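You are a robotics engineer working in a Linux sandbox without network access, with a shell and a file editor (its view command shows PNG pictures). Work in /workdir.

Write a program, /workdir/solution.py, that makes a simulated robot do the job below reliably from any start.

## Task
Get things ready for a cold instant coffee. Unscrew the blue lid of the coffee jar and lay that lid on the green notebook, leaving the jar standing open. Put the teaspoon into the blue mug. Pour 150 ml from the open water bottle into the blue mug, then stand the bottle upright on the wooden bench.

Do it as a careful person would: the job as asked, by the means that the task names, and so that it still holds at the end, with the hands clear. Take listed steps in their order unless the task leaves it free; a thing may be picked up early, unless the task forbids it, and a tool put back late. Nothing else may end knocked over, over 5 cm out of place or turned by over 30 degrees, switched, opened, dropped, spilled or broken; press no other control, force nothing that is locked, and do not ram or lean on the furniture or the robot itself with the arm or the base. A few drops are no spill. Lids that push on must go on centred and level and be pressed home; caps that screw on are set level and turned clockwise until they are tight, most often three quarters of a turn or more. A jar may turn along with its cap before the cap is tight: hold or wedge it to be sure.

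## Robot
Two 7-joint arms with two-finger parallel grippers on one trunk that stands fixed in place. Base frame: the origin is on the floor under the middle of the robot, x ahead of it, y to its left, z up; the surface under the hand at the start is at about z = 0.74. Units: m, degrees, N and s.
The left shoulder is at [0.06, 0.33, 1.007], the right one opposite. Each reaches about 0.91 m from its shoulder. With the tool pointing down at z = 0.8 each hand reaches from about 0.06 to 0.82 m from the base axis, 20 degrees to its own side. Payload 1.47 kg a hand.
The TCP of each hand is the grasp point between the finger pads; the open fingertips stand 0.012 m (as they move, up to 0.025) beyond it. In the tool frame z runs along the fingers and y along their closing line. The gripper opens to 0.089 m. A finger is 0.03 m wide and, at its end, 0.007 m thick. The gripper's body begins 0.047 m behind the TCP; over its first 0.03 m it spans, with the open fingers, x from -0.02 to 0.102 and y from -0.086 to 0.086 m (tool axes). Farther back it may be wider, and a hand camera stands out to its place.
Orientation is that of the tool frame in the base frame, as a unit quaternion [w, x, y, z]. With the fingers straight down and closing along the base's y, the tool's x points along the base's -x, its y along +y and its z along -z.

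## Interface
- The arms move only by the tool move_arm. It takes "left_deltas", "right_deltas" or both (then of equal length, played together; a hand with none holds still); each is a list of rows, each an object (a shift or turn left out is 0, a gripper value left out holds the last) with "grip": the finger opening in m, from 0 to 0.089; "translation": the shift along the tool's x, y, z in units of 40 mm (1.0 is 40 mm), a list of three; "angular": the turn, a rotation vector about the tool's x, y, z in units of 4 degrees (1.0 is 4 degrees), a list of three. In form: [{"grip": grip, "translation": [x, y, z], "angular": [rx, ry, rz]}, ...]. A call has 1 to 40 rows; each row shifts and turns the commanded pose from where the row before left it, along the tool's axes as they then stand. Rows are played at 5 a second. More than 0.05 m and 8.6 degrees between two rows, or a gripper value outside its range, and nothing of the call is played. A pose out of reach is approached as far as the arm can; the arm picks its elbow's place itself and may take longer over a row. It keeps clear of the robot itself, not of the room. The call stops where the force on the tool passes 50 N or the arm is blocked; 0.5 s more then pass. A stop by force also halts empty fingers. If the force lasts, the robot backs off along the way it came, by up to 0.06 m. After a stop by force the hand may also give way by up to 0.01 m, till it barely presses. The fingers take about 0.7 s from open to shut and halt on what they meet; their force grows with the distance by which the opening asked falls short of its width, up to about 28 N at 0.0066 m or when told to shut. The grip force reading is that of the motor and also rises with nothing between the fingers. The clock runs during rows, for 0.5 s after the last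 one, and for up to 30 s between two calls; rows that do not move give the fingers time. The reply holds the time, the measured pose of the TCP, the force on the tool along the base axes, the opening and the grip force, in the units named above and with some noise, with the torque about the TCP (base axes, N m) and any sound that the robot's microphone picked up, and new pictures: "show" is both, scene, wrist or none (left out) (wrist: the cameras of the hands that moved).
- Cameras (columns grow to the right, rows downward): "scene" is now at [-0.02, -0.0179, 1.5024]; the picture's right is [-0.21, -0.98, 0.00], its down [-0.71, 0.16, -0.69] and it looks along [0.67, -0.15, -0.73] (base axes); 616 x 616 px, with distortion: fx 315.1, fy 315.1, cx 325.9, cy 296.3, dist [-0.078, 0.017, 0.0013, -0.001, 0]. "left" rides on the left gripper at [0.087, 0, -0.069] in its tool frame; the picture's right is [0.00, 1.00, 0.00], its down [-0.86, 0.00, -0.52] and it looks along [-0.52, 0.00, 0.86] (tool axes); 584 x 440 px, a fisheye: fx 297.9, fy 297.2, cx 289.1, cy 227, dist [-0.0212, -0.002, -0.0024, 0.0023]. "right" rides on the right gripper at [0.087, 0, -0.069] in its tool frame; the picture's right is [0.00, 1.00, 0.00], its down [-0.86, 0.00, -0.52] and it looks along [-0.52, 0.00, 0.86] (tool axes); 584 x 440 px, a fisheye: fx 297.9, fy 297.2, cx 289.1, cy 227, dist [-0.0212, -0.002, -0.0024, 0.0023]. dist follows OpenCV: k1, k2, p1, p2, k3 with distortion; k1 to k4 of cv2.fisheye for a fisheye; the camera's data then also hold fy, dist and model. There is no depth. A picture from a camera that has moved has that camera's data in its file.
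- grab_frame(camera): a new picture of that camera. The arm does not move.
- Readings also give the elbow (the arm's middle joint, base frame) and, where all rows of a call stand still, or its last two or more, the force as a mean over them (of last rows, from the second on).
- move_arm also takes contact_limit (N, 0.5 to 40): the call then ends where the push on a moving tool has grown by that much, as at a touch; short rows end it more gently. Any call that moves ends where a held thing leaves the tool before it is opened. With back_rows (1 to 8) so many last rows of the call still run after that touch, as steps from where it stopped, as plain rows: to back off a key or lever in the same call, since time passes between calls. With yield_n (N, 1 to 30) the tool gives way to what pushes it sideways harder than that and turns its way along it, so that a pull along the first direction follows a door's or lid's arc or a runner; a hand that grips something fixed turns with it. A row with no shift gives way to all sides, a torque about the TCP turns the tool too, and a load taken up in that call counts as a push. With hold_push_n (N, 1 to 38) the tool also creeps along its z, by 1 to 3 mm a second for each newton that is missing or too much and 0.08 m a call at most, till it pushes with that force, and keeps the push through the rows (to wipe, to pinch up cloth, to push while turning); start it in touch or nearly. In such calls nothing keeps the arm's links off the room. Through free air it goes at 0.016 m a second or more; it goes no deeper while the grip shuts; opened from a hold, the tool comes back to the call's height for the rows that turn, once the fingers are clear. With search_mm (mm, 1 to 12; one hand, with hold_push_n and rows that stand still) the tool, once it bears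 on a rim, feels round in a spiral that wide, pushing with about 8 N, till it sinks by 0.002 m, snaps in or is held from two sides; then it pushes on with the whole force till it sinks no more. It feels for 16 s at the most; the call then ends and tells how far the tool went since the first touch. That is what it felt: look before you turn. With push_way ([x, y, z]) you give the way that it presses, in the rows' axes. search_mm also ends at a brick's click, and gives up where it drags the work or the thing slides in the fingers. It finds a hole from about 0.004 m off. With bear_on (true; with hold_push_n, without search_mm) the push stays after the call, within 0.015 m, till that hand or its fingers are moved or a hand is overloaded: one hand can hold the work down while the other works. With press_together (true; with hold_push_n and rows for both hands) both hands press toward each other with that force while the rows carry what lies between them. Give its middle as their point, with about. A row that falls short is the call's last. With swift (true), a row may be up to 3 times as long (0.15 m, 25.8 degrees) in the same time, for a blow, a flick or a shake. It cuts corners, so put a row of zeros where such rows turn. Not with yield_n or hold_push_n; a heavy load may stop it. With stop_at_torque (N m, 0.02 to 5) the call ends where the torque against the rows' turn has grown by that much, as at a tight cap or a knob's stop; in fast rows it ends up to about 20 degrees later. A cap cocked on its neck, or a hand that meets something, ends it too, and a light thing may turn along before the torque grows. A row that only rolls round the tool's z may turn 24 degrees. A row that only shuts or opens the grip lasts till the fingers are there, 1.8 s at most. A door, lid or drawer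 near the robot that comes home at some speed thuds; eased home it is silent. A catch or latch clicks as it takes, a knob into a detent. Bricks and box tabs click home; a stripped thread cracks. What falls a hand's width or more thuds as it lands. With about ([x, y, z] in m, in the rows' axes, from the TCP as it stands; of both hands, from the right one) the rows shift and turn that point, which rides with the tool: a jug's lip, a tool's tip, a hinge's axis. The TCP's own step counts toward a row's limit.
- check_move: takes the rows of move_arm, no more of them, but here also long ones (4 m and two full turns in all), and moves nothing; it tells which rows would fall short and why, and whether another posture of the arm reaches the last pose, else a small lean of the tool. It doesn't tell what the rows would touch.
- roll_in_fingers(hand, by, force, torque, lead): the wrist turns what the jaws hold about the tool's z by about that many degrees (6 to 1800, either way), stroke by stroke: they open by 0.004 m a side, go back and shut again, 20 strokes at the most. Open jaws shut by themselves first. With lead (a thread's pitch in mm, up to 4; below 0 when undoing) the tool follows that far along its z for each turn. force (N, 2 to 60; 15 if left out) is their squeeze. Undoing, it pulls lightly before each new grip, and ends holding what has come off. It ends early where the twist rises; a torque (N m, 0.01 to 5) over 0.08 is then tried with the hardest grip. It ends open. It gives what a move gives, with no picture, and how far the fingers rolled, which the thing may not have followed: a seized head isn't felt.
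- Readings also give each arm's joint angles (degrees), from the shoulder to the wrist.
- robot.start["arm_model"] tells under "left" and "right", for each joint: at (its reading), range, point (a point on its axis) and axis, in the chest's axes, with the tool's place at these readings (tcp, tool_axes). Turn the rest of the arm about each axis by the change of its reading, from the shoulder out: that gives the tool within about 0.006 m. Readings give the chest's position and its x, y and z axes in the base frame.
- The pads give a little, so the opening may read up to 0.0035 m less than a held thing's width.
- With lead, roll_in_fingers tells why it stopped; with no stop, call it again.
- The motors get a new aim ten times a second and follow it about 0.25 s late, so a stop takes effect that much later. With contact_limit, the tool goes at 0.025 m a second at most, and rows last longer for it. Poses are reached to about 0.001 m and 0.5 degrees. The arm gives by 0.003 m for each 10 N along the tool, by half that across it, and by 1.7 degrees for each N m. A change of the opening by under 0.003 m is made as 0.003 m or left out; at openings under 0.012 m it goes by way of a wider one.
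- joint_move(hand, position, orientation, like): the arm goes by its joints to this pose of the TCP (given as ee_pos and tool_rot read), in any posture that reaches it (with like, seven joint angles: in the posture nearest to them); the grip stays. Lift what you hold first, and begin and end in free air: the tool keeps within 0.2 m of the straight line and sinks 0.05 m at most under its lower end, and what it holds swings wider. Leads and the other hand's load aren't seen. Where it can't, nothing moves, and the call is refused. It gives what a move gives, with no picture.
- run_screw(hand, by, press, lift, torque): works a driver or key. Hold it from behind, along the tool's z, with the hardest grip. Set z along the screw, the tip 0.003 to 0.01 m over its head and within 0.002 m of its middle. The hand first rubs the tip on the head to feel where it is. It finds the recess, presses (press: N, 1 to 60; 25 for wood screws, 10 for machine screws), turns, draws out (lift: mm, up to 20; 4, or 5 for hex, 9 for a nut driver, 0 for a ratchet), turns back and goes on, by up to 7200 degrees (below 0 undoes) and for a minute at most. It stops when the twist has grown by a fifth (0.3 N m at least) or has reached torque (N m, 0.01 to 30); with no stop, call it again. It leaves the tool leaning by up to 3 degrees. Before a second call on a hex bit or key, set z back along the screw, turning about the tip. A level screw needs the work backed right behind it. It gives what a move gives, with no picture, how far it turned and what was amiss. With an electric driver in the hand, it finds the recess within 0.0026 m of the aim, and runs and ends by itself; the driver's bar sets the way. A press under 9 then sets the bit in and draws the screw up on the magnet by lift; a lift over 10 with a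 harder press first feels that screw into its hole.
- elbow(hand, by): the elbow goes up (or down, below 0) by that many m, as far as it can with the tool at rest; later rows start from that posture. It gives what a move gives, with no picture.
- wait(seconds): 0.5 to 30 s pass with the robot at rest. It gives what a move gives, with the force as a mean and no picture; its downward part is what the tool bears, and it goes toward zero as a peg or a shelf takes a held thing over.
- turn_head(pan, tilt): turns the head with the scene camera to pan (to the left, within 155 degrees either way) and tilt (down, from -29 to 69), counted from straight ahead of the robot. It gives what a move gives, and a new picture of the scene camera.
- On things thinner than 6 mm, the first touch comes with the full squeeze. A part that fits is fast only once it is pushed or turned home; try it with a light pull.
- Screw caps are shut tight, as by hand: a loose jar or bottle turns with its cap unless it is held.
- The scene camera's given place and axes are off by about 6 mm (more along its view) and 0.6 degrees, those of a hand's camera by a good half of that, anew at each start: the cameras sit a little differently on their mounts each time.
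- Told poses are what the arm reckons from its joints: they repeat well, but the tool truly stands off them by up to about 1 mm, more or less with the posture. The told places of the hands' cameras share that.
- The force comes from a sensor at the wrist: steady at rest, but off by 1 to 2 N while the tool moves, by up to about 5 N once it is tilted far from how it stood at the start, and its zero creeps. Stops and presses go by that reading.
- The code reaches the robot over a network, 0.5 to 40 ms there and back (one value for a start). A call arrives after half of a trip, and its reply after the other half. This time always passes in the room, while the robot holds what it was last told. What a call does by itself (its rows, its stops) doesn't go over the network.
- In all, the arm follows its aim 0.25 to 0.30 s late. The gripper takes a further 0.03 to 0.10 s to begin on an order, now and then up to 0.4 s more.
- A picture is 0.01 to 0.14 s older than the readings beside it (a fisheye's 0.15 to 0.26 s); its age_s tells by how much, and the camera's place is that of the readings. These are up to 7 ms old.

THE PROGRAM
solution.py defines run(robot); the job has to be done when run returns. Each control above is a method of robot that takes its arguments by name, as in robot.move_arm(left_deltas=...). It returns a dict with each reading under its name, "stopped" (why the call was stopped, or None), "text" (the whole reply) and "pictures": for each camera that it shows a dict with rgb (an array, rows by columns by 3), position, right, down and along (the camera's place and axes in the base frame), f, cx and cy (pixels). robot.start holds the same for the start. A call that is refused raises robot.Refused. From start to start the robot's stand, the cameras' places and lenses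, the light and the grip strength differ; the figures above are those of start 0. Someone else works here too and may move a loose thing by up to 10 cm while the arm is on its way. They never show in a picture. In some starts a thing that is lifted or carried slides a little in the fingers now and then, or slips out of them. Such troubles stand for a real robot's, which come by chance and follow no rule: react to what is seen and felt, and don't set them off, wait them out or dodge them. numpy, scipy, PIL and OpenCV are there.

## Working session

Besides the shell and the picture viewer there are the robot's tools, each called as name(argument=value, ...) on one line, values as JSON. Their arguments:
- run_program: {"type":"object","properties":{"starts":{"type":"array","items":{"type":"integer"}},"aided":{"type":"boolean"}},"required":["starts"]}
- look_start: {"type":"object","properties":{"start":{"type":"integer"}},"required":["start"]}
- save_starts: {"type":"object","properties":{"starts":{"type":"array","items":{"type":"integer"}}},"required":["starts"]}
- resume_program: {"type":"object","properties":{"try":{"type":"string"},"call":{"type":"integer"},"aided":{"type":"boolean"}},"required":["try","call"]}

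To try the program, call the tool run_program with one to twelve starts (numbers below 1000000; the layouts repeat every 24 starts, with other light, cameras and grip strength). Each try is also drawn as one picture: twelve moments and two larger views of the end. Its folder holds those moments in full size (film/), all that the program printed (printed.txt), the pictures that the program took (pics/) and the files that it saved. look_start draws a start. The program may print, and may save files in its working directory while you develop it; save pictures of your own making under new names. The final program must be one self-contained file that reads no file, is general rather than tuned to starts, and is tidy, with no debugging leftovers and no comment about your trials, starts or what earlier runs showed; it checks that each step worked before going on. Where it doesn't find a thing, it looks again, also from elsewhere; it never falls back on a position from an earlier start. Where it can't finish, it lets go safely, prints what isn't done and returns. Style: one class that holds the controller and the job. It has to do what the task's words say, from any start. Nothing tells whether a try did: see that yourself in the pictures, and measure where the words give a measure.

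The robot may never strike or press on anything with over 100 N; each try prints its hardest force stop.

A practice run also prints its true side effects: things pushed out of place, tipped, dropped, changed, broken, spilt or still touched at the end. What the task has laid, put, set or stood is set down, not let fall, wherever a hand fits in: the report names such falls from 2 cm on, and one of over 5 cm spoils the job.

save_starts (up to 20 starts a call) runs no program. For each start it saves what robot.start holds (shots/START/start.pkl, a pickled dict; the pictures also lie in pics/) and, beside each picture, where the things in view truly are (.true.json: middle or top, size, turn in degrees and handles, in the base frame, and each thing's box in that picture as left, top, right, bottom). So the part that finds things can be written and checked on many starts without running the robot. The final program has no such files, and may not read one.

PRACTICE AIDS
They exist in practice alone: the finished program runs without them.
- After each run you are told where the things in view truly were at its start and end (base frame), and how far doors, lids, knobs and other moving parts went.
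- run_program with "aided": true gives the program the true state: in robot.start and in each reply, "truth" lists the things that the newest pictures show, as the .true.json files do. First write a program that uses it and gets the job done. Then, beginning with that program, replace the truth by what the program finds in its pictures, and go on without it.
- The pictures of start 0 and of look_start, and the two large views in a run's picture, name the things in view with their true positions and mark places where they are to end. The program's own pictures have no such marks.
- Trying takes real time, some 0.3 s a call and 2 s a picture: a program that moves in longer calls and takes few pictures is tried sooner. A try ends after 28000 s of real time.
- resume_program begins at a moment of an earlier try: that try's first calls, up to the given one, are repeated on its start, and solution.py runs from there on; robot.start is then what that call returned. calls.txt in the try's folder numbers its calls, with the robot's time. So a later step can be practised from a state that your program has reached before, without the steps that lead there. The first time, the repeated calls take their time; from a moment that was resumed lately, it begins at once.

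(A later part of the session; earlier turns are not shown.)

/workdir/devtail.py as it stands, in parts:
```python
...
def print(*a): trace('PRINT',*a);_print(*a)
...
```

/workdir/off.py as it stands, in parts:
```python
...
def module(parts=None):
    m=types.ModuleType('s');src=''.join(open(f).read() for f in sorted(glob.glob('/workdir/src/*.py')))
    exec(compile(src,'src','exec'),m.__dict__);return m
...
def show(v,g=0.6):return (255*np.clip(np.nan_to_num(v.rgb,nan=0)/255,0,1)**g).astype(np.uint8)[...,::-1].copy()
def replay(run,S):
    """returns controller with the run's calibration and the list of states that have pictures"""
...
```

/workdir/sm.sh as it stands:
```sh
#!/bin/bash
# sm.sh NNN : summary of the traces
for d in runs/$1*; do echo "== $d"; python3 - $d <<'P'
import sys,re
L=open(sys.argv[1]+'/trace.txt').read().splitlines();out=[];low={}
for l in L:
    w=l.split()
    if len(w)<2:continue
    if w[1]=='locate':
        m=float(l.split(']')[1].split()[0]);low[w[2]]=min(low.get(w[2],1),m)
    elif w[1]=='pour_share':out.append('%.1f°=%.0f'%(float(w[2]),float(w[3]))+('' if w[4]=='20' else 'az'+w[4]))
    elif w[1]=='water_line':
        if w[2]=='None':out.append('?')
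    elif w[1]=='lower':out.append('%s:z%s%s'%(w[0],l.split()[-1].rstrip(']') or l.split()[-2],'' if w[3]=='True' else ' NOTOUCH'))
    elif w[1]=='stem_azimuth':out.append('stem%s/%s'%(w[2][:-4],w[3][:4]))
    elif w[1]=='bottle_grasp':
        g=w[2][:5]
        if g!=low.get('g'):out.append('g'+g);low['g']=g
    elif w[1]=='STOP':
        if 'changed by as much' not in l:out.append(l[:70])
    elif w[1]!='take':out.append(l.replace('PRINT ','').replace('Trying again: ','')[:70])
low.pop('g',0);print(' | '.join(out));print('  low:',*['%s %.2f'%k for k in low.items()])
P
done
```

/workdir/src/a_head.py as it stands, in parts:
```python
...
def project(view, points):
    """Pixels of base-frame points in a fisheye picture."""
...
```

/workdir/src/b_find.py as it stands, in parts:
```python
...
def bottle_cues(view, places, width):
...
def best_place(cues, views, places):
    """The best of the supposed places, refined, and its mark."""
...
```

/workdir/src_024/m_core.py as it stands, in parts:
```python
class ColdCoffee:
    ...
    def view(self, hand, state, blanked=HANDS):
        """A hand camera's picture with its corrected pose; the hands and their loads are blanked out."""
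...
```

run_program(starts=[17,19,20,21,22,23,41,42,43,44])

```text
start 17: the program ran to its end; ended at 533 s after 206 calls; force stops 0; side effects: none; picture: runs/026_start17/film.png
truly, at the start (base frame, m): coffee jar middle [0.34, 0.07, 0.821], turned -90.0 degrees; teaspoon middle [0.33, 0.25, 0.747], turned -90.0 degrees; mug middle [0.35, -0.118, 0.787], turned -90.0 degrees; water bottle middle [0.54, 0.05, 0.846], turned -90.0 degrees; work bench top [0.735, 0.27, 0.74], turned -90.0 degrees; lid middle [0.34, 0.07, 0.893], turned -90.0 degrees; half-built keyboard middle [0.525, 0.34, 0.75], turned -87.0 degrees; letter keycap middle [0.521, 0.411, 0.768], turned -90.0 degrees; letter keycap middle [0.52, 0.43, 0.768], turned -90.0 degrees; letter keycap middle [0.54, 0.417, 0.768], turned -90.0 degrees; letter keycap middle [0.539, 0.436, 0.768], turned -90.0 degrees; letter keycap middle [0.519, 0.449, 0.768], turned -90.0 degrees; letter keycap middle [0.538, 0.455, 0.768], turned -90.0 degrees; red key switch middle [0.642, 0.285, 0.749], turned -96.0 degrees; red key switch middle [0.648, 0.253, 0.749], turned -85.0 degrees; red key switch middle [0.638, 0.319, 0.749], turned -118.0 degrees
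truly, at the end (base frame, m): coffee jar middle [0.339, 0.072, 0.821], turned -86.0 degrees; teaspoon middle [0.368, -0.096, 0.809], turned -160.0 degrees; mug middle [0.35, -0.118, 0.787], turned -90.0 degrees; water bottle middle [0.541, 0.049, 0.846], turned -90.0 degrees; work bench top [0.735, 0.27, 0.74], turned -90.0 degrees; fn key socket middle [0.491, 0.272, 0.747], slid to -0.0 (shut 0.0, open 0.0); ctrl key socket middle [0.492, 0.253, 0.747], slid to -0.0 (shut 0.0, open 0.0); left key socket middle [0.493, 0.234, 0.747], slid to -0.0 (shut 0.0, open 0.0); down key socket middle [0.494, 0.215, 0.747], slid to -0.0 (shut 0.0, open 0.0); right key socket middle [0.495, 0.196, 0.747], slid to -0.0 (shut 0.0, open 0.0); half-built keyboard middle [0.525, 0.34, 0.75], turned -87.0 degrees; letter keycap middle [0.521, 0.411, 0.768], turned -90.0 degrees; letter keycap middle [0.52, 0.43, 0.768], turned -90.0 degrees; letter keycap middle [0.54, 0.417, 0.768], turned -90.0 degrees; home key socket middle [0.57, 0.2, 0.747], slid to -0.0 (shut 0.0, open 0.0); lid middle [0.58, -0.131, 0.767], turned -80.0 degrees
truly, parts that move: right key socket slides from 0 (shut) to 0 (open) mm: -0 at the start, -0 to -0 on the way, -0 at the end; down key socket slides from 0 (shut) to 0 (open) mm: -0 at the start, -0 to -0 on the way, -0 at the end; left key socket slides from 0 (shut) to 0 (open) mm: -0 at the start, -0 to -0 on the way, -0 at the end; ctrl key socket slides from 0 (shut) to 0 (open) mm: -0 at the start, -0 to -0 on the way, -0 at the end; end key socket slides from 0 (shut) to 0 (open) mm: -0 at the start, -0 to -0 on the way, -0 at the end; up key socket slides from 0 (shut) to 0 (open) mm: -0 at the start, -0 to -0 on the way, -0 at the end; fn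 key socket slides from 0 (shut) to 0 (open) mm: -0 at the start, -0 to -0 on the way, -0 at the end; page down key socket slides from 0 (shut) to 0 (open) mm: -0 at the start, -0 to -0 on the way, -0 at the end
Done; the mug holds about 153 ml.

start 19: the program ran to its end; ended at 700 s after 322 calls; force stops 0; side effects: none; picture: runs/026_start19/film.png
truly, at the start (base frame, m): coffee jar middle [0.34, 0.02, 0.821], turned -90.0 degrees; teaspoon middle [0.33, 0.2, 0.747], turned -90.0 degrees; mug middle [0.35, -0.168, 0.787], turned -90.0 degrees; water bottle middle [0.54, 0.0, 0.846], turned -90.0 degrees; work bench top [0.735, 0.22, 0.74], turned -90.0 degrees; lid middle [0.34, 0.02, 0.893], turned -90.0 degrees; half-built keyboard middle [0.525, 0.29, 0.75], turned -87.0 degrees; letter keycap middle [0.521, 0.361, 0.768], turned -90.0 degrees; letter keycap middle [0.52, 0.38, 0.768], turned -90.0 degrees; letter keycap middle [0.54, 0.367, 0.768], turned -90.0 degrees; letter keycap middle [0.539, 0.386, 0.768], turned -90.0 degrees; letter keycap middle [0.519, 0.399, 0.768], turned -90.0 degrees; red key switch middle [0.648, 0.203, 0.749], turned -85.0 degrees; red key switch middle [0.642, 0.235, 0.749], turned -96.0 degrees; letter keycap middle [0.538, 0.405, 0.768], turned -90.0 degrees
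truly, at the end (base frame, m): coffee jar middle [0.341, 0.022, 0.821], turned -85.0 degrees; teaspoon middle [0.366, -0.144, 0.808], turned -161.0 degrees; mug middle [0.35, -0.168, 0.787], turned -90.0 degrees; water bottle middle [0.541, -0.001, 0.846], turned -90.0 degrees; work bench top [0.735, 0.22, 0.74], turned -90.0 degrees; alt key socket middle [0.49, 0.24, 0.747], slid to -0.0 (shut 0.0, open 0.0); fn key socket middle [0.491, 0.222, 0.747], slid to -0.0 (shut 0.0, open 0.0); ctrl key socket middle [0.492, 0.203, 0.747], slid to -0.0 (shut 0.0, open 0.0); letter keycap middle [0.521, 0.361, 0.768], turned -90.0 degrees; left key socket middle [0.493, 0.184, 0.747], slid to -0.0 (shut 0.0, open 0.0); slash key socket middle [0.51, 0.218, 0.747], slid to -0.0 (shut 0.0, open 0.0); letter keycap middle [0.52, 0.38, 0.768], turned -90.0 degrees; down key socket middle [0.494, 0.165, 0.747], slid to -0.0 (shut 0.0, open 0.0); shift key socket middle [0.511, 0.192, 0.747], slid to -0.0 (shut 0.0, open 0.0); half-built keyboard middle [0.525, 0.29, 0.75], turned -87.0 degrees; letter keycap middle [0.54, 0.367, 0.768], turned -90.0 degrees
truly, parts that move: ctrl key socket slides from 0 (shut) to 0 (open) mm: -0 at the start, -0 to -0 on the way, -0 at the end; fn key socket slides from 0 (shut) to 0 (open) mm: -0 at the start, -0 to -0 on the way, -0 at the end; left key socket slides from 0 (shut) to 0 (open) mm: -0 at the start, -0 to -0 on the way, -0 at the end; alt key socket slides from 0 (shut) to 0 (open) mm: -0 at the start, -0 to -0 on the way, -0 at the end; down key socket slides from 0 (shut) to 0 (open) mm: -0 at the start, -0 to -0 on the way, -0 at the end; shift key socket slides from 0 (shut) to 0 (open) mm: -0 at the start, -0 to -0 on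 the way, -0 at the end; slash key socket slides from 0 (shut) to 0 (open) mm: -0 at the start, -0 to -0 on the way, -0 at the end; right key socket slides from 0 (shut) to 0 (open) mm: -0 at the start, -0 to -0 on the way, -0 at the end
Trying again: the spoon is not where it was.
Trying again: the spoon has slipped out of the fingers.
Trying again: the spoon has slipped out of the fingers.
Done; the mug holds about 155 ml.

start 20: the program ran to its end; ended at 507 s after 201 calls; force stops 0; side effects: none; picture: runs/026_start20/film.png
truly, at the start (base frame, m): coffee jar middle [0.34, 0.02, 0.821], turned -90.0 degrees; teaspoon middle [0.33, 0.2, 0.747], turned -90.0 degrees; mug middle [0.35, -0.168, 0.787], turned -90.0 degrees; water bottle middle [0.54, 0.0, 0.846], turned -90.0 degrees; work bench top [0.735, 0.22, 0.74], turned -90.0 degrees; lid middle [0.34, 0.02, 0.893], turned -90.0 degrees; letter keycap middle [0.521, 0.361, 0.768], turned -90.0 degrees; half-built keyboard middle [0.525, 0.29, 0.75], turned -87.0 degrees; letter keycap middle [0.52, 0.38, 0.768], turned -90.0 degrees; letter keycap middle [0.54, 0.367, 0.768], turned -90.0 degrees; letter keycap middle [0.519, 0.399, 0.768], turned -90.0 degrees; letter keycap middle [0.539, 0.386, 0.768], turned -90.0 degrees; letter keycap middle [0.538, 0.405, 0.768], turned -90.0 degrees; red key switch middle [0.638, 0.269, 0.749], turned -118.0 degrees; red key switch middle [0.642, 0.235, 0.749], turned -96.0 degrees; red key switch middle [0.648, 0.203, 0.749], turned -85.0 degrees
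truly, at the end (base frame, m): coffee jar middle [0.34, 0.02, 0.821], turned -85.0 degrees; teaspoon middle [0.368, -0.146, 0.809], turned -160.0 degrees; mug middle [0.35, -0.168, 0.787], turned -90.0 degrees; water bottle middle [0.542, 0.0, 0.846], turned -98.0 degrees; work bench top [0.735, 0.22, 0.74], turned -90.0 degrees; fn key socket middle [0.491, 0.222, 0.747], slid to -0.0 (shut 0.0, open 0.0); ctrl key socket middle [0.492, 0.203, 0.747], slid to -0.0 (shut 0.0, open 0.0); letter keycap middle [0.521, 0.361, 0.768], turned -90.0 degrees; left key socket middle [0.493, 0.184, 0.747], slid to -0.0 (shut 0.0, open 0.0); letter keycap middle [0.52, 0.38, 0.768], turned -90.0 degrees; down key socket middle [0.494, 0.165, 0.747], slid to -0.0 (shut 0.0, open 0.0); half-built keyboard middle [0.525, 0.29, 0.75], turned -87.0 degrees; letter keycap middle [0.54, 0.367, 0.768], turned -90.0 degrees; letter keycap middle [0.519, 0.399, 0.768], turned -90.0 degrees; right key socket middle [0.495, 0.146, 0.747], slid to -0.0 (shut 0.0, open 0.0); letter keycap middle [0.539, 0.386, 0.768], turned -90.0 degrees
truly, parts that move: ctrl key socket slides from 0 (shut) to 0 (open) mm: -0 at the start, -0 to -0 on the way, -0 at the end; fn key socket slides from 0 (shut) to 0 (open) mm: -0 at the start, -0 to -0 on the way, -0 at the end; left key socket slides from 0 (shut) to 0 (open) mm: -0 at the start, -0 to -0 on the way, -0 at the end; alt key socket slides from 0 (shut) to 0 (open) mm: -0 at the start, -0 to -0 on the way, -0 at the end; down key socket slides from 0 (shut) to 0 (open) mm: -0 at the start, -0 to -0 on the way, -0 at the end; slash key socket slides from 0 (shut) to 0 (open) mm: -0 at the start, -0 to -0 on the way, -0 at the end; shift key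 socket slides from 0 (shut) to 0 (open) mm: -0 at the start, -0 to -0 on the way, -0 at the end; right key socket slides from 0 (shut) to 0 (open) mm: -0 at the start, -0 to -0 on the way, -0 at the end
Done; the mug holds about 150 ml.

start 21: the program ran to its end; ended at 505 s after 200 calls; force stops 0; side effects: none; picture: runs/026_start21/film.png
truly, at the start (base frame, m): coffee jar middle [0.34, 0.02, 0.821], turned -90.0 degrees; teaspoon middle [0.33, 0.2, 0.747], turned -90.0 degrees; mug middle [0.35, -0.168, 0.787], turned -90.0 degrees; water bottle middle [0.54, 0.0, 0.846], turned -90.0 degrees; work bench top [0.735, 0.22, 0.74], turned -90.0 degrees; lid middle [0.34, 0.02, 0.893], turned -90.0 degrees; half-built keyboard middle [0.525, 0.29, 0.75], turned -87.0 degrees; letter keycap middle [0.521, 0.361, 0.768], turned -90.0 degrees; letter keycap middle [0.54, 0.367, 0.768], turned -90.0 degrees; letter keycap middle [0.52, 0.38, 0.768], turned -90.0 degrees; letter keycap middle [0.539, 0.386, 0.768], turned -90.0 degrees; letter keycap middle [0.519, 0.399, 0.768], turned -90.0 degrees; letter keycap middle [0.538, 0.405, 0.768], turned -90.0 degrees; red key switch middle [0.642, 0.235, 0.749], turned -96.0 degrees; red key switch middle [0.648, 0.203, 0.749], turned -85.0 degrees; red key switch middle [0.638, 0.269, 0.749], turned -118.0 degrees
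truly, at the end (base frame, m): coffee jar middle [0.34, 0.02, 0.821], turned -85.0 degrees; teaspoon middle [0.368, -0.145, 0.809], turned -161.0 degrees; mug middle [0.35, -0.168, 0.787], turned -90.0 degrees; water bottle middle [0.54, 0.001, 0.846], turned -90.0 degrees; work bench top [0.735, 0.22, 0.74], turned -90.0 degrees; fn key socket middle [0.491, 0.222, 0.747], slid to -0.0 (shut 0.0, open 0.0); ctrl key socket middle [0.492, 0.203, 0.747], slid to -0.0 (shut 0.0, open 0.0); letter keycap middle [0.521, 0.361, 0.768], turned -90.0 degrees; left key socket middle [0.493, 0.184, 0.747], slid to -0.0 (shut 0.0, open 0.0); letter keycap middle [0.52, 0.38, 0.768], turned -90.0 degrees; down key socket middle [0.494, 0.165, 0.747], slid to -0.0 (shut 0.0, open 0.0); half-built keyboard middle [0.525, 0.29, 0.75], turned -87.0 degrees; letter keycap middle [0.54, 0.367, 0.768], turned -90.0 degrees; letter keycap middle [0.519, 0.399, 0.768], turned -90.0 degrees; right key socket middle [0.495, 0.146, 0.747], slid to -0.0 (shut 0.0, open 0.0); up key socket middle [0.513, 0.166, 0.747], slid to -0.0 (shut 0.0, open 0.0)
truly, parts that move: ctrl key socket slides from 0 (shut) to 0 (open) mm: -0 at the start, -0 to -0 on the way, -0 at the end; fn key socket slides from 0 (shut) to 0 (open) mm: -0 at the start, -0 to -0 on the way, -0 at the end; left key socket slides from 0 (shut) to 0 (open) mm: -0 at the start, -0 to -0 on the way, -0 at the end; alt key socket slides from 0 (shut) to 0 (open) mm: -0 at the start, -0 to -0 on the way, -0 at the end; down key socket slides from 0 (shut) to 0 (open) mm: -0 at the start, -0 to -0 on the way, -0 at the end; shift key socket slides from 0 (shut) to 0 (open) mm: -0 at the start, -0 to -0 on the way, -0 at the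 end; slash key socket slides from 0 (shut) to 0 (open) mm: -0 at the start, -0 to -0 on the way, -0 at the end; right key socket slides from 0 (shut) to 0 (open) mm: -0 at the start, -0 to -0 on the way, -0 at the end
Done; the mug holds about 157 ml.

start 22: the program ran to its end; ended at 502 s after 200 calls; force stops 0; side effects: none; picture: runs/026_start22/film.png
truly, at the start (base frame, m): coffee jar middle [0.34, 0.02, 0.821], turned -90.0 degrees; teaspoon middle [0.33, 0.2, 0.747], turned -90.0 degrees; mug middle [0.35, -0.168, 0.787], turned -90.0 degrees; water bottle middle [0.54, 0.0, 0.846], turned -90.0 degrees; work bench top [0.735, 0.22, 0.74], turned -90.0 degrees; lid middle [0.34, 0.02, 0.893], turned -90.0 degrees; notebook middle [0.58, -0.18, 0.747], turned -90.0 degrees; half-built keyboard middle [0.525, 0.29, 0.75], turned -87.0 degrees
truly, at the end (base frame, m): coffee jar middle [0.341, 0.021, 0.821], turned -85.0 degrees; teaspoon middle [0.367, -0.144, 0.809], turned -161.0 degrees; mug middle [0.35, -0.168, 0.787], turned -90.0 degrees; water bottle middle [0.539, 0.0, 0.846], turned -91.0 degrees; work bench top [0.735, 0.22, 0.74], turned -90.0 degrees; fn key socket middle [0.491, 0.222, 0.747], slid to -0.0 (shut 0.0, open 0.0); ctrl key socket middle [0.492, 0.203, 0.747], slid to -0.0 (shut 0.0, open 0.0); letter keycap middle [0.521, 0.361, 0.768], turned -90.0 degrees; left key socket middle [0.493, 0.184, 0.747], slid to -0.0 (shut 0.0, open 0.0); letter keycap middle [0.52, 0.38, 0.768], turned -90.0 degrees; down key socket middle [0.494, 0.165, 0.747], slid to -0.0 (shut 0.0, open 0.0); half-built keyboard middle [0.525, 0.29, 0.75], turned -87.0 degrees; letter keycap middle [0.54, 0.367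, 0.768], turned -90.0 degrees; letter keycap middle [0.519, 0.399, 0.768], turned -90.0 degrees; right key socket middle [0.495, 0.146, 0.747], slid to -0.0 (shut 0.0, open 0.0); letter keycap middle [0.539, 0.386, 0.768], turned -90.0 degrees
truly, parts that move: ctrl key socket slides from 0 (shut) to 0 (open) mm: -0 at the start, -0 to -0 on the way, -0 at the end; fn key socket slides from 0 (shut) to 0 (open) mm: -0 at the start, -0 to -0 on the way, -0 at the end; left key socket slides from 0 (shut) to 0 (open) mm: -0 at the start, -0 to -0 on the way, -0 at the end; alt key socket slides from 0 (shut) to 0 (open) mm: -0 at the start, -0 to -0 on the way, -0 at the end; down key socket slides from 0 (shut) to 0 (open) mm: -0 at the start, -0 to -0 on the way, -0 at the end; slash key socket slides from 0 (shut) to 0 (open) mm: -0 at the start, -0 to -0 on the way, -0 at the end; shift key socket slides from 0 (shut) to 0 (open) mm: -0 at the start, -0 to -0 on the way, -0 at the end; right key socket slides from 0 (shut) to 0 (open) mm: -0 at the start, -0 to -0 on the way, -0 at the end
Done; the mug holds about 150 ml.

start 23: the program ran to its end; ended at 505 s after 200 calls; force stops 0; side effects: none; picture: runs/026_start23/film.png
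truly, at the start (base frame, m): coffee jar middle [0.34, 0.02, 0.821], turned -90.0 degrees; teaspoon middle [0.33, 0.2, 0.747], turned -90.0 degrees; mug middle [0.35, -0.168, 0.787], turned -90.0 degrees; water bottle middle [0.54, 0.0, 0.846], turned -90.0 degrees; work bench top [0.735, 0.22, 0.74], turned -90.0 degrees; lid middle [0.34, 0.02, 0.893], turned -90.0 degrees
truly, at the end (base frame, m): coffee jar middle [0.34, 0.02, 0.821], turned -86.0 degrees; teaspoon middle [0.366, -0.143, 0.809], turned -162.0 degrees; mug middle [0.35, -0.168, 0.787], turned -90.0 degrees; water bottle middle [0.539, 0.0, 0.846], turned -90.0 degrees; work bench top [0.735, 0.22, 0.74], turned -90.0 degrees; alt key socket middle [0.49, 0.24, 0.747], slid to -0.0 (shut 0.0, open 0.0); fn key socket middle [0.491, 0.222, 0.747], slid to -0.0 (shut 0.0, open 0.0); ctrl key socket middle [0.492, 0.203, 0.747], slid to -0.0 (shut 0.0, open 0.0); letter keycap middle [0.521, 0.361, 0.768], turned -90.0 degrees; left key socket middle [0.493, 0.184, 0.747], slid to -0.0 (shut 0.0, open 0.0); letter keycap middle [0.52, 0.38, 0.768], turned -90.0 degrees; down key socket middle [0.494, 0.165, 0.747], slid to -0.0 (shut 0.0, open 0.0); shift key socket middle [0.511, 0.192, 0.747], slid to -0.0 (shut 0.0, open 0.0); half-built keyboard middle [0.525, 0.29, 0.75], turned -87.0 degrees; letter keycap middle [0.54, 0.367, 0.768], turned -90.0 degrees; letter keycap middle [0.519, 0.399, 0.768], turned -90.0 degrees
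truly, parts that move: ctrl key socket slides from 0 (shut) to 0 (open) mm: -0 at the start, -0 to -0 on the way, -0 at the end; fn key socket slides from 0 (shut) to 0 (open) mm: -0 at the start, -0 to -0 on the way, -0 at the end; left key socket slides from 0 (shut) to 0 (open) mm: -0 at the start, -0 to -0 on the way, -0 at the end; alt key socket slides from 0 (shut) to 0 (open) mm: -0 at the start, -0 to -0 on the way, -0 at the end; down key socket slides from 0 (shut) to 0 (open) mm: -0 at the start, -0 to -0 on the way, -0 at the end; shift key socket slides from 0 (shut) to 0 (open) mm: -0 at the start, -0 to -0 on the way, -0 at the end; slash key socket slides from 0 (shut) to 0 (open) mm: -0 at the start, -0 to -0 on the way, -0 at the end; right key socket slides from 0 (shut) to 0 (open) mm: -0 at the start, -0 to -0 on the way, -0 at the end
Done; the mug holds about 147 ml.

start 41: the program ran to its end; ended at 511 s after 200 calls; force stops 0; side effects: none; picture: runs/026_start41/film.png
truly, at the start (base frame, m): coffee jar middle [0.34, 0.07, 0.821], turned -90.0 degrees; teaspoon middle [0.33, 0.25, 0.747], turned -90.0 degrees; mug middle [0.35, -0.118, 0.787], turned -90.0 degrees; water bottle middle [0.54, 0.05, 0.846], turned -90.0 degrees; work bench top [0.735, 0.27, 0.74], turned -90.0 degrees; lid middle [0.34, 0.07, 0.893], turned -90.0 degrees; letter keycap middle [0.521, 0.411, 0.768], turned -90.0 degrees; half-built keyboard middle [0.525, 0.34, 0.75], turned -87.0 degrees; letter keycap middle [0.52, 0.43, 0.768], turned -90.0 degrees; letter keycap middle [0.54, 0.417, 0.768], turned -90.0 degrees; letter keycap middle [0.519, 0.449, 0.768], turned -90.0 degrees; letter keycap middle [0.539, 0.436,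 0.768], turned -90.0 degrees; letter keycap middle [0.538, 0.455, 0.768], turned -90.0 degrees; notebook middle [0.58, -0.13, 0.747], turned -90.0 degrees; red key switch middle [0.638, 0.319, 0.749], turned -118.0 degrees; red key switch middle [0.642, 0.285, 0.749], turned -96.0 degrees
truly, at the end (base frame, m): coffee jar middle [0.34, 0.07, 0.821], turned -86.0 degrees; teaspoon middle [0.368, -0.096, 0.809], turned -162.0 degrees; mug middle [0.35, -0.118, 0.787], turned -90.0 degrees; water bottle middle [0.541, 0.05, 0.846], turned -90.0 degrees; work bench top [0.735, 0.27, 0.74], turned -90.0 degrees; fn key socket middle [0.491, 0.272, 0.747], slid to -0.0 (shut 0.0, open 0.0); ctrl key socket middle [0.492, 0.253, 0.747], slid to -0.0 (shut 0.0, open 0.0); left key socket middle [0.493, 0.234, 0.747], slid to -0.0 (shut 0.0, open 0.0); down key socket middle [0.494, 0.215, 0.747], slid to -0.0 (shut 0.0, open 0.0); right key socket middle [0.495, 0.196, 0.747], slid to -0.0 (shut 0.0, open 0.0); half-built keyboard middle [0.525, 0.34, 0.75], turned -87.0 degrees; letter keycap middle [0.521, 0.411, 0.768], turned -90.0 degrees; letter keycap middle [0.52, 0.43, 0.768], turned -90.0 degrees; letter keycap middle [0.54, 0.417, 0.768], turned -90.0 degrees; home key socket middle [0.57, 0.2, 0.747], slid to -0.0 (shut 0.0, open 0.0); lid middle [0.579, -0.131, 0.767], turned -79.0 degrees
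truly, parts that move: right key socket slides from 0 (shut) to 0 (open) mm: -0 at the start, -0 to -0 on the way, -0 at the end; down key socket slides from 0 (shut) to 0 (open) mm: -0 at the start, -0 to -0 on the way, -0 at the end; left key socket slides from 0 (shut) to 0 (open) mm: -0 at the start, -0 to -0 on the way, -0 at the end; ctrl key socket slides from 0 (shut) to 0 (open) mm: -0 at the start, -0 to -0 on the way, -0 at the end; end key socket slides from 0 (shut) to 0 (open) mm: -0 at the start, -0 to -0 on the way, -0 at the end; up key socket slides from 0 (shut) to 0 (open) mm: -0 at the start, -0 to -0 on the way, -0 at the end; shift key socket slides from 0 (shut) to 0 (open) mm: -0 at the start, -0 to -0 on the way, -0 at the end; fn key socket slides from 0 (shut) to 0 (open) mm: -0 at the start, -0 to -0 on the way, -0 at the end
Done; the mug holds about 148 ml.

start 42: the program ran to its end; ended at 632 s after 333 calls; force stops 0; side effects: none; picture: runs/026_start42/film.png
truly, at the start (base frame, m): coffee jar middle [0.34, 0.02, 0.821], turned -90.0 degrees; teaspoon middle [0.33, 0.2, 0.747], turned -90.0 degrees; mug middle [0.35, -0.168, 0.787], turned -90.0 degrees; water bottle middle [0.54, 0.0, 0.846], turned -90.0 degrees; work bench top [0.735, 0.22, 0.74], turned -90.0 degrees; lid middle [0.34, 0.02, 0.893], turned -90.0 degrees; ctrl key socket middle [0.492, 0.203, 0.747], slid to -0.0 (shut 0.0, open 0.0); fn key socket middle [0.491, 0.222, 0.747], slid to -0.0 (shut 0.0, open 0.0); shift key socket middle [0.511, 0.192, 0.747], slid to -0.0 (shut 0.0, open 0.0); half-built keyboard middle [0.525, 0.29, 0.75], turned -87.0 degrees; letter keycap middle [0.521, 0.361, 0.768], turned -90.0 degrees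; letter keycap middle [0.54, 0.367, 0.768], turned -90.0 degrees; letter keycap middle [0.52, 0.38, 0.768], turned -90.0 degrees; letter keycap middle [0.539, 0.386, 0.768], turned -90.0 degrees; letter keycap middle [0.519, 0.399, 0.768], turned -90.0 degrees; red key switch middle [0.648, 0.203, 0.749], turned -85.0 degrees
truly, at the end (base frame, m): coffee jar middle [0.34, 0.021, 0.821], turned -85.0 degrees; teaspoon middle [0.367, -0.145, 0.808], turned -162.0 degrees; mug middle [0.35, -0.168, 0.787], turned -90.0 degrees; water bottle middle [0.54, 0.0, 0.846], turned -90.0 degrees; work bench top [0.735, 0.22, 0.74], turned -90.0 degrees; alt key socket middle [0.49, 0.24, 0.747], slid to -0.0 (shut 0.0, open 0.0); fn key socket middle [0.491, 0.222, 0.747], slid to -0.0 (shut 0.0, open 0.0); ctrl key socket middle [0.492, 0.203, 0.747], slid to -0.0 (shut 0.0, open 0.0); letter keycap middle [0.521, 0.361, 0.768], turned -90.0 degrees; left key socket middle [0.493, 0.184, 0.747], slid to -0.0 (shut 0.0, open 0.0); slash key socket middle [0.51, 0.218, 0.747], slid to -0.0 (shut 0.0, open 0.0); letter keycap middle [0.52, 0.38, 0.768], turned -90.0 degrees; down key socket middle [0.494, 0.165, 0.747], slid to -0.0 (shut 0.0, open 0.0); shift key socket middle [0.511, 0.192, 0.747], slid to -0.0 (shut 0.0, open 0.0); half-built keyboard middle [0.525, 0.29, 0.75], turned -87.0 degrees; letter keycap middle [0.54, 0.367, 0.768], turned -90.0 degrees
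truly, parts that move: ctrl key socket slides from 0 (shut) to 0 (open) mm: -0 at the start, -0 to -0 on the way, -0 at the end; fn key socket slides from 0 (shut) to 0 (open) mm: -0 at the start, -0 to -0 on the way, -0 at the end; shift key socket slides from 0 (shut) to 0 (open) mm: -0 at the start, -0 to -0 on the way, -0 at the end; left key socket slides from 0 (shut) to 0 (open) mm: -0 at the start, -0 to -0 on the way, -0 at the end; alt key socket slides from 0 (shut) to 0 (open) mm: -0 at the start, -0 to -0 on the way, -0 at the end; down key socket slides from 0 (shut) to 0 (open) mm: -0 at the start, -0 to -0 on the way, -0 at the end; slash key socket slides from 0 (shut) to 0 (open) mm: -0 at the start, -0 to -0 on the way, -0 at the end; right key socket slides from 0 (shut) to 0 (open) mm: -0 at the start, -0 to -0 on the way, -0 at the end
Trying again: the bottle is not where it was.
Trying again: the bottle is not where it was.
Trying again: the bottle is not where it was.
Trying again: the bottle is not where it was.
Trying again: the bottle is not where it was.
Giving up: the bottle is not where it was. Not done: pouring the water, standing the bottle on the bench.

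start 43: the program ran to its end; ended at 713 s after 340 calls; force stops 0; side effects: none; picture: runs/026_start43/film.png
truly, at the start (base frame, m): coffee jar middle [0.34, 0.02, 0.821], turned -90.0 degrees; teaspoon middle [0.33, 0.2, 0.747], turned -90.0 degrees; mug middle [0.35, -0.168, 0.787], turned -90.0 degrees; water bottle middle [0.54, 0.0, 0.846], turned -90.0 degrees; work bench top [0.735, 0.22, 0.74], turned -90.0 degrees; lid middle [0.34, 0.02, 0.893], turned -90.0 degrees; half-built keyboard middle [0.525, 0.29, 0.75], turned -87.0 degrees; notebook middle [0.58, -0.18, 0.747], turned -90.0 degrees
truly, at the end (base frame, m): coffee jar middle [0.339, 0.02, 0.821], turned -86.0 degrees; teaspoon middle [0.366, -0.145, 0.808], turned -161.0 degrees; mug middle [0.35, -0.168, 0.787], turned -90.0 degrees; water bottle middle [0.542, 0.001, 0.846], turned -105.0 degrees; work bench top [0.735, 0.22, 0.74], turned -90.0 degrees; fn key socket middle [0.491, 0.222, 0.747], slid to -0.0 (shut 0.0, open 0.0); ctrl key socket middle [0.492, 0.203, 0.747], slid to -0.0 (shut 0.0, open 0.0); letter keycap middle [0.521, 0.361, 0.768], turned -90.0 degrees; left key socket middle [0.493, 0.184, 0.747], slid to -0.0 (shut 0.0, open 0.0); letter keycap middle [0.52, 0.38, 0.768], turned -90.0 degrees; down key socket middle [0.494, 0.165, 0.747], slid to -0.0 (shut 0.0, open 0.0); half-built keyboard middle [0.525, 0.29, 0.75], turned -87.0 degrees; letter keycap middle [0.54, 0.367, 0.768], turned -90.0 degrees; letter keycap middle [0.519, 0.399, 0.768], turned -90.0 degrees; right key socket middle [0.495, 0.146, 0.747], slid to -0.0 (shut 0.0, open 0.0); letter keycap middle [0.539, 0.386, 0.768], turned -90.0 degrees
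truly, parts that move: ctrl key socket slides from 0 (shut) to 0 (open) mm: -0 at the start, -0 to -0 on the way, -0 at the end; fn key socket slides from 0 (shut) to 0 (open) mm: -0 at the start, -0 to -0 on the way, -0 at the end; left key socket slides from 0 (shut) to 0 (open) mm: -0 at the start, -0 to -0 on the way, -0 at the end; alt key socket slides from 0 (shut) to 0 (open) mm: -0 at the start, -0 to -0 on the way, -0 at the end; down key socket slides from 0 (shut) to 0 (open) mm: -0 at the start, -0 to -0 on the way, -0 at the end; shift key socket slides from 0 (shut) to 0 (open) mm: -0 at the start, -0 to -0 on the way, -0 at the end; slash key socket slides from 0 (shut) to 0 (open) mm: -0 at the start, -0 to -0 on the way, -0 at the end; right key socket slides from 0 (shut) to 0 (open) mm: -0 at the start, -0 to -0 on the way, -0 at the end
Trying again: the lid has slipped out of the fingers.
Trying again: the spoon is not where it was.
Trying again: the spoon has slipped out of the fingers.
Done; the mug holds about 153 ml.

start 44: the program ran to its end; ended at 556 s after 277 calls; force stops 0; side effects: none; picture: runs/026_start44/film.png
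truly, at the start (base frame, m): coffee jar middle [0.34, 0.02, 0.821], turned -90.0 degrees; teaspoon middle [0.33, 0.2, 0.747], turned -90.0 degrees; mug middle [0.35, -0.168, 0.787], turned -90.0 degrees; water bottle middle [0.54, 0.0, 0.846], turned -90.0 degrees; work bench top [0.735, 0.22, 0.74], turned -90.0 degrees; lid middle [0.34, 0.02, 0.893], turned -90.0 degrees; fn key socket middle [0.491, 0.222, 0.747], slid to -0.0 (shut 0.0, open 0.0); alt key socket middle [0.49, 0.24, 0.747], slid to -0.0 (shut 0.0, open 0.0); half-built keyboard middle [0.525, 0.29, 0.75], turned -87.0 degrees; letter keycap middle [0.521, 0.361, 0.768], turned -90.0 degrees; letter keycap middle [0.54, 0.367, 0.768], turned -90.0 degrees; letter keycap middle [0.52, 0.38, 0.768], turned -90.0 degrees; letter keycap middle [0.539, 0.386, 0.768], turned -90.0 degrees; letter keycap middle [0.519, 0.399, 0.768], turned -90.0 degrees; letter keycap middle [0.538, 0.405, 0.768], turned -90.0 degrees; red key switch middle [0.642, 0.235, 0.749], turned -96.0 degrees
truly, at the end (base frame, m): coffee jar middle [0.339, 0.02, 0.821], turned -87.0 degrees; teaspoon middle [0.367, -0.146, 0.808], turned -162.0 degrees; mug middle [0.35, -0.168, 0.787], turned -90.0 degrees; water bottle middle [0.258, -0.184, 0.846], turned -74.0 degrees; work bench top [0.735, 0.22, 0.74], turned -90.0 degrees; letter keycap middle [0.521, 0.361, 0.768], turned -90.0 degrees; letter keycap middle [0.52, 0.38, 0.768], turned -90.0 degrees; half-built keyboard middle [0.525, 0.29, 0.75], turned -87.0 degrees; letter keycap middle [0.54, 0.367, 0.768], turned -90.0 degrees; letter keycap middle [0.519, 0.399, 0.768], turned -90.0 degrees; letter keycap middle [0.539, 0.386, 0.768], turned -90.0 degrees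; letter keycap middle [0.538, 0.405, 0.768], turned -90.0 degrees; lid middle [0.601, -0.184, 0.767], turned -80.0 degrees; notebook middle [0.58, -0.18, 0.747], turned -90.0 degrees; red key switch middle [0.638, 0.269, 0.749], turned -118.0 degrees; red key switch middle [0.642, 0.235, 0.749], turned -96.0 degrees
truly, parts that move: fn key socket slides from 0 (shut) to 0 (open) mm: -0 at the start, -0 to -0 on the way, -0 at the end; alt key socket slides from 0 (shut) to 0 (open) mm: -0 at the start, -0 to -0 on the way, -0 at the end; ctrl key socket slides from 0 (shut) to 0 (open) mm: -0 at the start, -0 to -0 on the way, -0 at the end; left key socket slides from 0 (shut) to 0 (open) mm: -0 at the start, -0 to -0 on the way, -0 at the end; down key socket slides from 0 (shut) to 0 (open) mm: -0 at the start, -0 to -0 on the way, -0 at the end; shift key socket slides from 0 (shut) to 0 (open) mm: -0 at the start, -0 to -0 on the way, -0 at the end; slash key socket slides from 0 (shut) to 0 (open) mm: -0 at the start, -0 to -0 on the way, -0 at the end; right key socket slides from 0 (shut) to 0 (open) mm: -0 at the start, -0 to -0 on the way, -0 at the end
Trying again: the bottle has slipped out of the fingers.
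Done; the mug holds about 153 ml.
```

```bash
cd /workdir; ./sm.sh 026 | cut -c1-900; grep "bottle" runs/026_start42/trace.txt | cut -c1-110 | head -32
```

```text
== runs/026_start17
40 STOP it has come off its thread and is still held | 60:z0.7778 | 86:z0.7681 | 105:z0.8413 | stem23/1.00 | g0.849 | g0.848 | ? | 79.0°=20 | 83.6°=75 | 86.3°=123 | g0.849 | 87.3°=142 | g0.848 | 87.6°=153 | 196:z0.8497 | 199 Done; the mug holds about 153 ml.
  low: lid 0.87 mug 0.64 bottle 0.55 notebook 0.92 spoon 0.53 rim 0.80
== runs/026_start19
40 STOP it has come off its thread and is still held | 60:z0.7773 | 79 stays spoon NO | 80 the spoon is not where it was. | 116:z0.7679 | 122 STOP stopped in row 11 (left hand): the held thing left the tool;  | 124 the spoon has slipped out of the fingers. | 160:z0.7681 | 166 STOP stopped in row 11 (left hand): the held thing left the tool;  | 168 the spoon has slipped out of the fingers. | 185 unwind left [26.1, -31.8, -9.8, 127.0, -5.1, 84.5, -161.9] | 207:z0.768 | 226:z0.842 | stem23/0.89 | g0.851 | g0.852 | g0.851 | ? | 79.0°=20 | 83.6°=100 | 85.4°=134 | 86.0°=155 | 312:z0.8506 | 315 Done; the mug holds about 155 ml.
  low: lid 0.86 mug 0.73 bottle 0.49 notebook 0.90 spoon 0.52 rim 0.88
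== runs/026_start20
40 STOP it has come off its thread and is still held | 60:z0.7787 | 86:z0.768 | 105:z0.8405 | stem20/0.87 | g0.850 | g0.853 | g0.852 | 79.0°=56 | g0.854 | 82.4°=110 | 83.8°=145 | g0.853 | 84.0°=150 | 191:z0.8562 | 194 Done; the mug holds about 150 ml.
  low: lid 0.82 mug 0.69 bottle 0.55 notebook 0.85 spoon 0.56 rim 0.83
== runs/026_start21
40 STOP it has come off its thread and is still held | 60:z0.7764 | 86:z0.7681 | 105:z0.8414 | stem21/0.90 | g0.850 | g0.848 | ? | 79.0°=20 | 83.6°=79 | 86.2°=145 | 86.4°=157 | 190:z0.8505 | 193 Done; the mug holds about 157 ml.
  low: lid 0.85 mug 0.72 bottle 0.58 notebook 0.88 spoon 0.59 rim 0.82
== runs/026_start22
40 STOP it has come off its thread and is still held | 60:z0.7783 | 86:z0.7679 | 105:z0.8434 | stem20/0.88 | g0.849 | g0.850 | g0.849 | ? | 79.0°=20 | 83.6°=34 | 87.8°=122 | 88.8°=150 | 190:z0.8497 | 193 Done; the mug holds about 150 ml.
  low: lid 0.85 mug 0.74 bottle 0.60 notebook 0.89 spoon 0.57 rim 0.88
== runs/026_start23
40 STOP it has come off its thread and is still held | 60:z0.7773 | 86:z0.7683 | 105:z0.8429 | stem21/0.81 | g0.850 | g0.851 | g0.850 | 79.0°=59 | 82.3°=115 | g0.849 | 83.5°=143 | 83.8°=147 | 190:z0.85 | 193 Done; the mug holds about 147 ml.
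  low: lid 0.87 mug 0.71 bottle 0.60 notebook 0.91 spoon 0.58 rim 0.92
== runs/026_start41
40 STOP it has come off its thread and is still held | 60:z0.7767 | 86:z0.7675 | 105:z0.8404 | stem23/0.92 | g0.851 | g0.850 | ? | 79.0°=20 | 83.6°=52 | 87.2°=125 | 88.1°=148 | 190:z0.85 | 193 Done; the mug holds about 148 ml.
  low: lid 0.87 mug 0.63 bottle 0.51 notebook 0.93 spoon 0.58 rim 0.85
== runs/026_start42
40 STOP it has come off its thread and is still held | 60:z0.7742 | 86:z0.7682 | 105:z0.8424 | stem20/0.81 | 135 stays bottle NO | 136 the bottle is not where it was. | 173 stays bottle NO | 174 the bottle is not where it was. | 211 stays bottle NO | 212 the bottle is not where it was. | 249 stays bottle NO | 250 the bottle is not where it was. | 287 stays bottle NO | 288 the bottle is not where it was. | 325 stays bottle NO | 326 Giving up: the bottle is not where it was. Not done: pouring the w
  low: lid 0.87 mug 0.71 bottle 0.31 notebook 0.89 spoon 0.59
== runs/026_start43
40 STOP it has come off its thread and is still held | 56 STOP stopped in row 2 (right hand): the held thing left the tool; t | 58 the lid has slipped out of the fingers. | 115:z0.7812 | 140 stays spoon NO | 141 the spoon is not where it was. | 177:z0.769 | 183 STOP stopped in row 22 (left hand): the held thing left the tool;  | 185 the spoon has slipped out of the fingers. | 225:z0.769 | 244:z0.8447 | stem23/1.00 | g0.849 | g0.860 | g0.861 | ? | 79.0°=20 | g0.862 | 83.6°=72 | g0.861 | 86.4°=127 | 87.2°=153 | 330:z0.8596 | 333 Done; the mug holds about 153 ml.
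  low: lid 0.23 mug 0.69 bottle 0.55 notebook 0.90 spoon 0.56 rim 0.87
== runs/026_start44
40 STOP it has come off its thread and is still held | 60:z0.7958 | 86:z0.7679 | 105:z0.8426 | stem21/0.78 | g0.850 | 149 the bottle has slipped out of the fingers. | g0.849 | g0.850 | g0.849 | 79.0°=59 | 82.2°=108 | 83.7°=143 | 84.0°=153 | 267:z0.8504 | 270 Done; the mug holds about 153 ml.
  low: lid 0.86 mug 0.71 bottle 0.53 notebook 0.88 spoon 0.57 rim 0.86
6 locate bottle 8 0.700 [0.5415 0.0006] 0.845 [42.  1.]
19 locate bottle 2 0.045 [0.5409 0.0008] 0.857 [-1.  0.]
74 locate bottle 2 0.045 [0.5409 0.0007] 0.866 [-1.  0.]
122 locate bottle 2 0.045 [0.5414 0.0006] 0.844 [-0. -0.]
129 locate bottle 2 0.045 [0.5396 0.0014] 0.609 [-2.  1.]
131 locate bottle 2 0.045 [0.5397 0.0007] 0.520 [-2.  0.]
133 locate bottle 2 0.045 [ 0.5394 -0.0008] 0.464 [-2. -1.]
135 locate bottle 2 0.045 [0.5312 0.0213] 0.311 [-10.  21.]
135 stays bottle NO
136 PRINT Trying again: the bottle is not where it was.
153 locate bottle 4 0.150 [0.5392 0.0004] 0.697 [-2. -0.]
160 locate bottle 2 0.045 [0.5416 0.0006] 0.850 [2. 0.]
167 locate bottle 2 0.045 [0.5393 0.0015] 0.581 [0. 1.]
169 locate bottle 2 0.045 [0.5397 0.0003] 0.573 [ 1. -0.]
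171 locate bottle 2 0.045 [ 0.5399 -0.0005] 0.487 [ 1. -1.]
173 locate bottle 2 0.045 [0.5351 0.0158] 0.406 [-4. 15.]
173 stays bottle NO
174 PRINT Trying again: the bottle is not where it was.
191 locate bottle 4 0.150 [0.5399 0.0004] 0.695 [1. 0.]
198 locate bottle 2 0.045 [0.5414 0.0011] 0.855 [2. 1.]
205 locate bottle 2 0.045 [0.5392 0.0005] 0.652 [-1.  0.]
207 locate bottle 2 0.045 [0.5393 0.0011] 0.554 [-1.  1.]
209 locate bottle 2 0.045 [ 0.5399 -0.0011] 0.475 [-0. -2.]
211 locate bottle 2 0.045 [0.5381 0.0151] 0.394 [-2. 15.]
211 stays bottle NO
212 PRINT Trying again: the bottle is not where it was.
229 locate bottle 4 0.150 [0.5392 0.0003] 0.697 [-1. -0.]
236 locate bottle 2 0.045 [0.5415 0.0004] 0.846 [2. 0.]
243 locate bottle 2 0.045 [0.5393 0.0009] 0.610 [0. 1.]
245 locate bottle 2 0.045 [0.5392 0.0003] 0.608 [0. 0.]
247 locate bottle 2 0.045 [ 0.5394 -0.0005] 0.468 [ 0. -1.]
249 locate bottle 2 0.045 [0.5366 0.0151] 0.401 [-3. 15.]
```

```bash
cd /workdir; cat > k10.py <<'P'
from off import *
np.set_printoptions(precision=2)
S=module();run='runs/026_start42';c,sts=replay(run,S);ims=[]
for n in (129,131,133,135):
    st=[s for s in sts if s['n']==n][0];row=[]
    for h in S.HANDS:
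        v=c.view(h,st);pl=np.array([0.54,0.0]);p,m=S.best_place(S.bottle_cues,[v],pl[None]);k=S.bottle_cues(v,p[None],0.002)
        print(n,h,(p-pl)*1000,'%.2f'%m,np.array([np.nanmean(x) for x in k]),[int(np.isfinite(x).sum()) for x in k],[x.size for x in k])
        im=show(v);a=np.radians(np.arange(0,360,15))
        for r,z in((0.0155,0.9385),(0.032,0.8005),(0.032,0.84)):
            for q in S.project(v,np.stack([pl[0]+r*np.cos(a),pl[1]+r*np.sin(a),z+0*a],1)):cv2.circle(im,tuple(int(x) for x in q),1,(0,0,255),-1)
        row.append(cv2.resize(im,None,fx=0.62,fy=0.62,interpolation=cv2.INTER_AREA))
    ims.append(np.vstack(row))
cv2.imwrite('v/a.png',np.hstack(ims))
P
python3 k10.py 2>/dev/null
```

```text
129 left [-1.07 -1.46] 0.62 [0.85 0.42 0.88 0.79] [13, 11, 8, 10] [18, 11, 8, 10]
129 right [-0.38  1.95] 0.46 [0.23 0.54 0.87 0.71] [18, 11, 8, 10] [18, 11, 8, 10]
131 left [-0.64 -1.05] 0.66 [1.   0.45 0.87 0.78] [9, 11, 8, 10] [18, 11, 8, 10]
131 right [-0.49  1.43] 0.35 [0.09 0.39 0.89 0.61] [18, 11, 8, 10] [18, 11, 8, 10]
133 left [-0.66 -1.39] 0.57 [1.   0.43 0.88 0.8 ] [4, 11, 8, 10] [18, 11, 8, 10]
133 right [-0.6  -0.08] 0.34 [0.11 0.28 0.9  0.57] [18, 11, 8, 10] [18, 11, 8, 10]
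135 left [-1.56 -1.54] 0.33 [ nan 0.42 0.9  0.74] [0, 11, 8, 10] [18, 11, 8, 10]
135 right [ 1.41 -2.6 ] 0.16 [-0.16  0.19  0.89  0.4 ] [18, 11, 8, 10] [18, 11, 8, 10]
```

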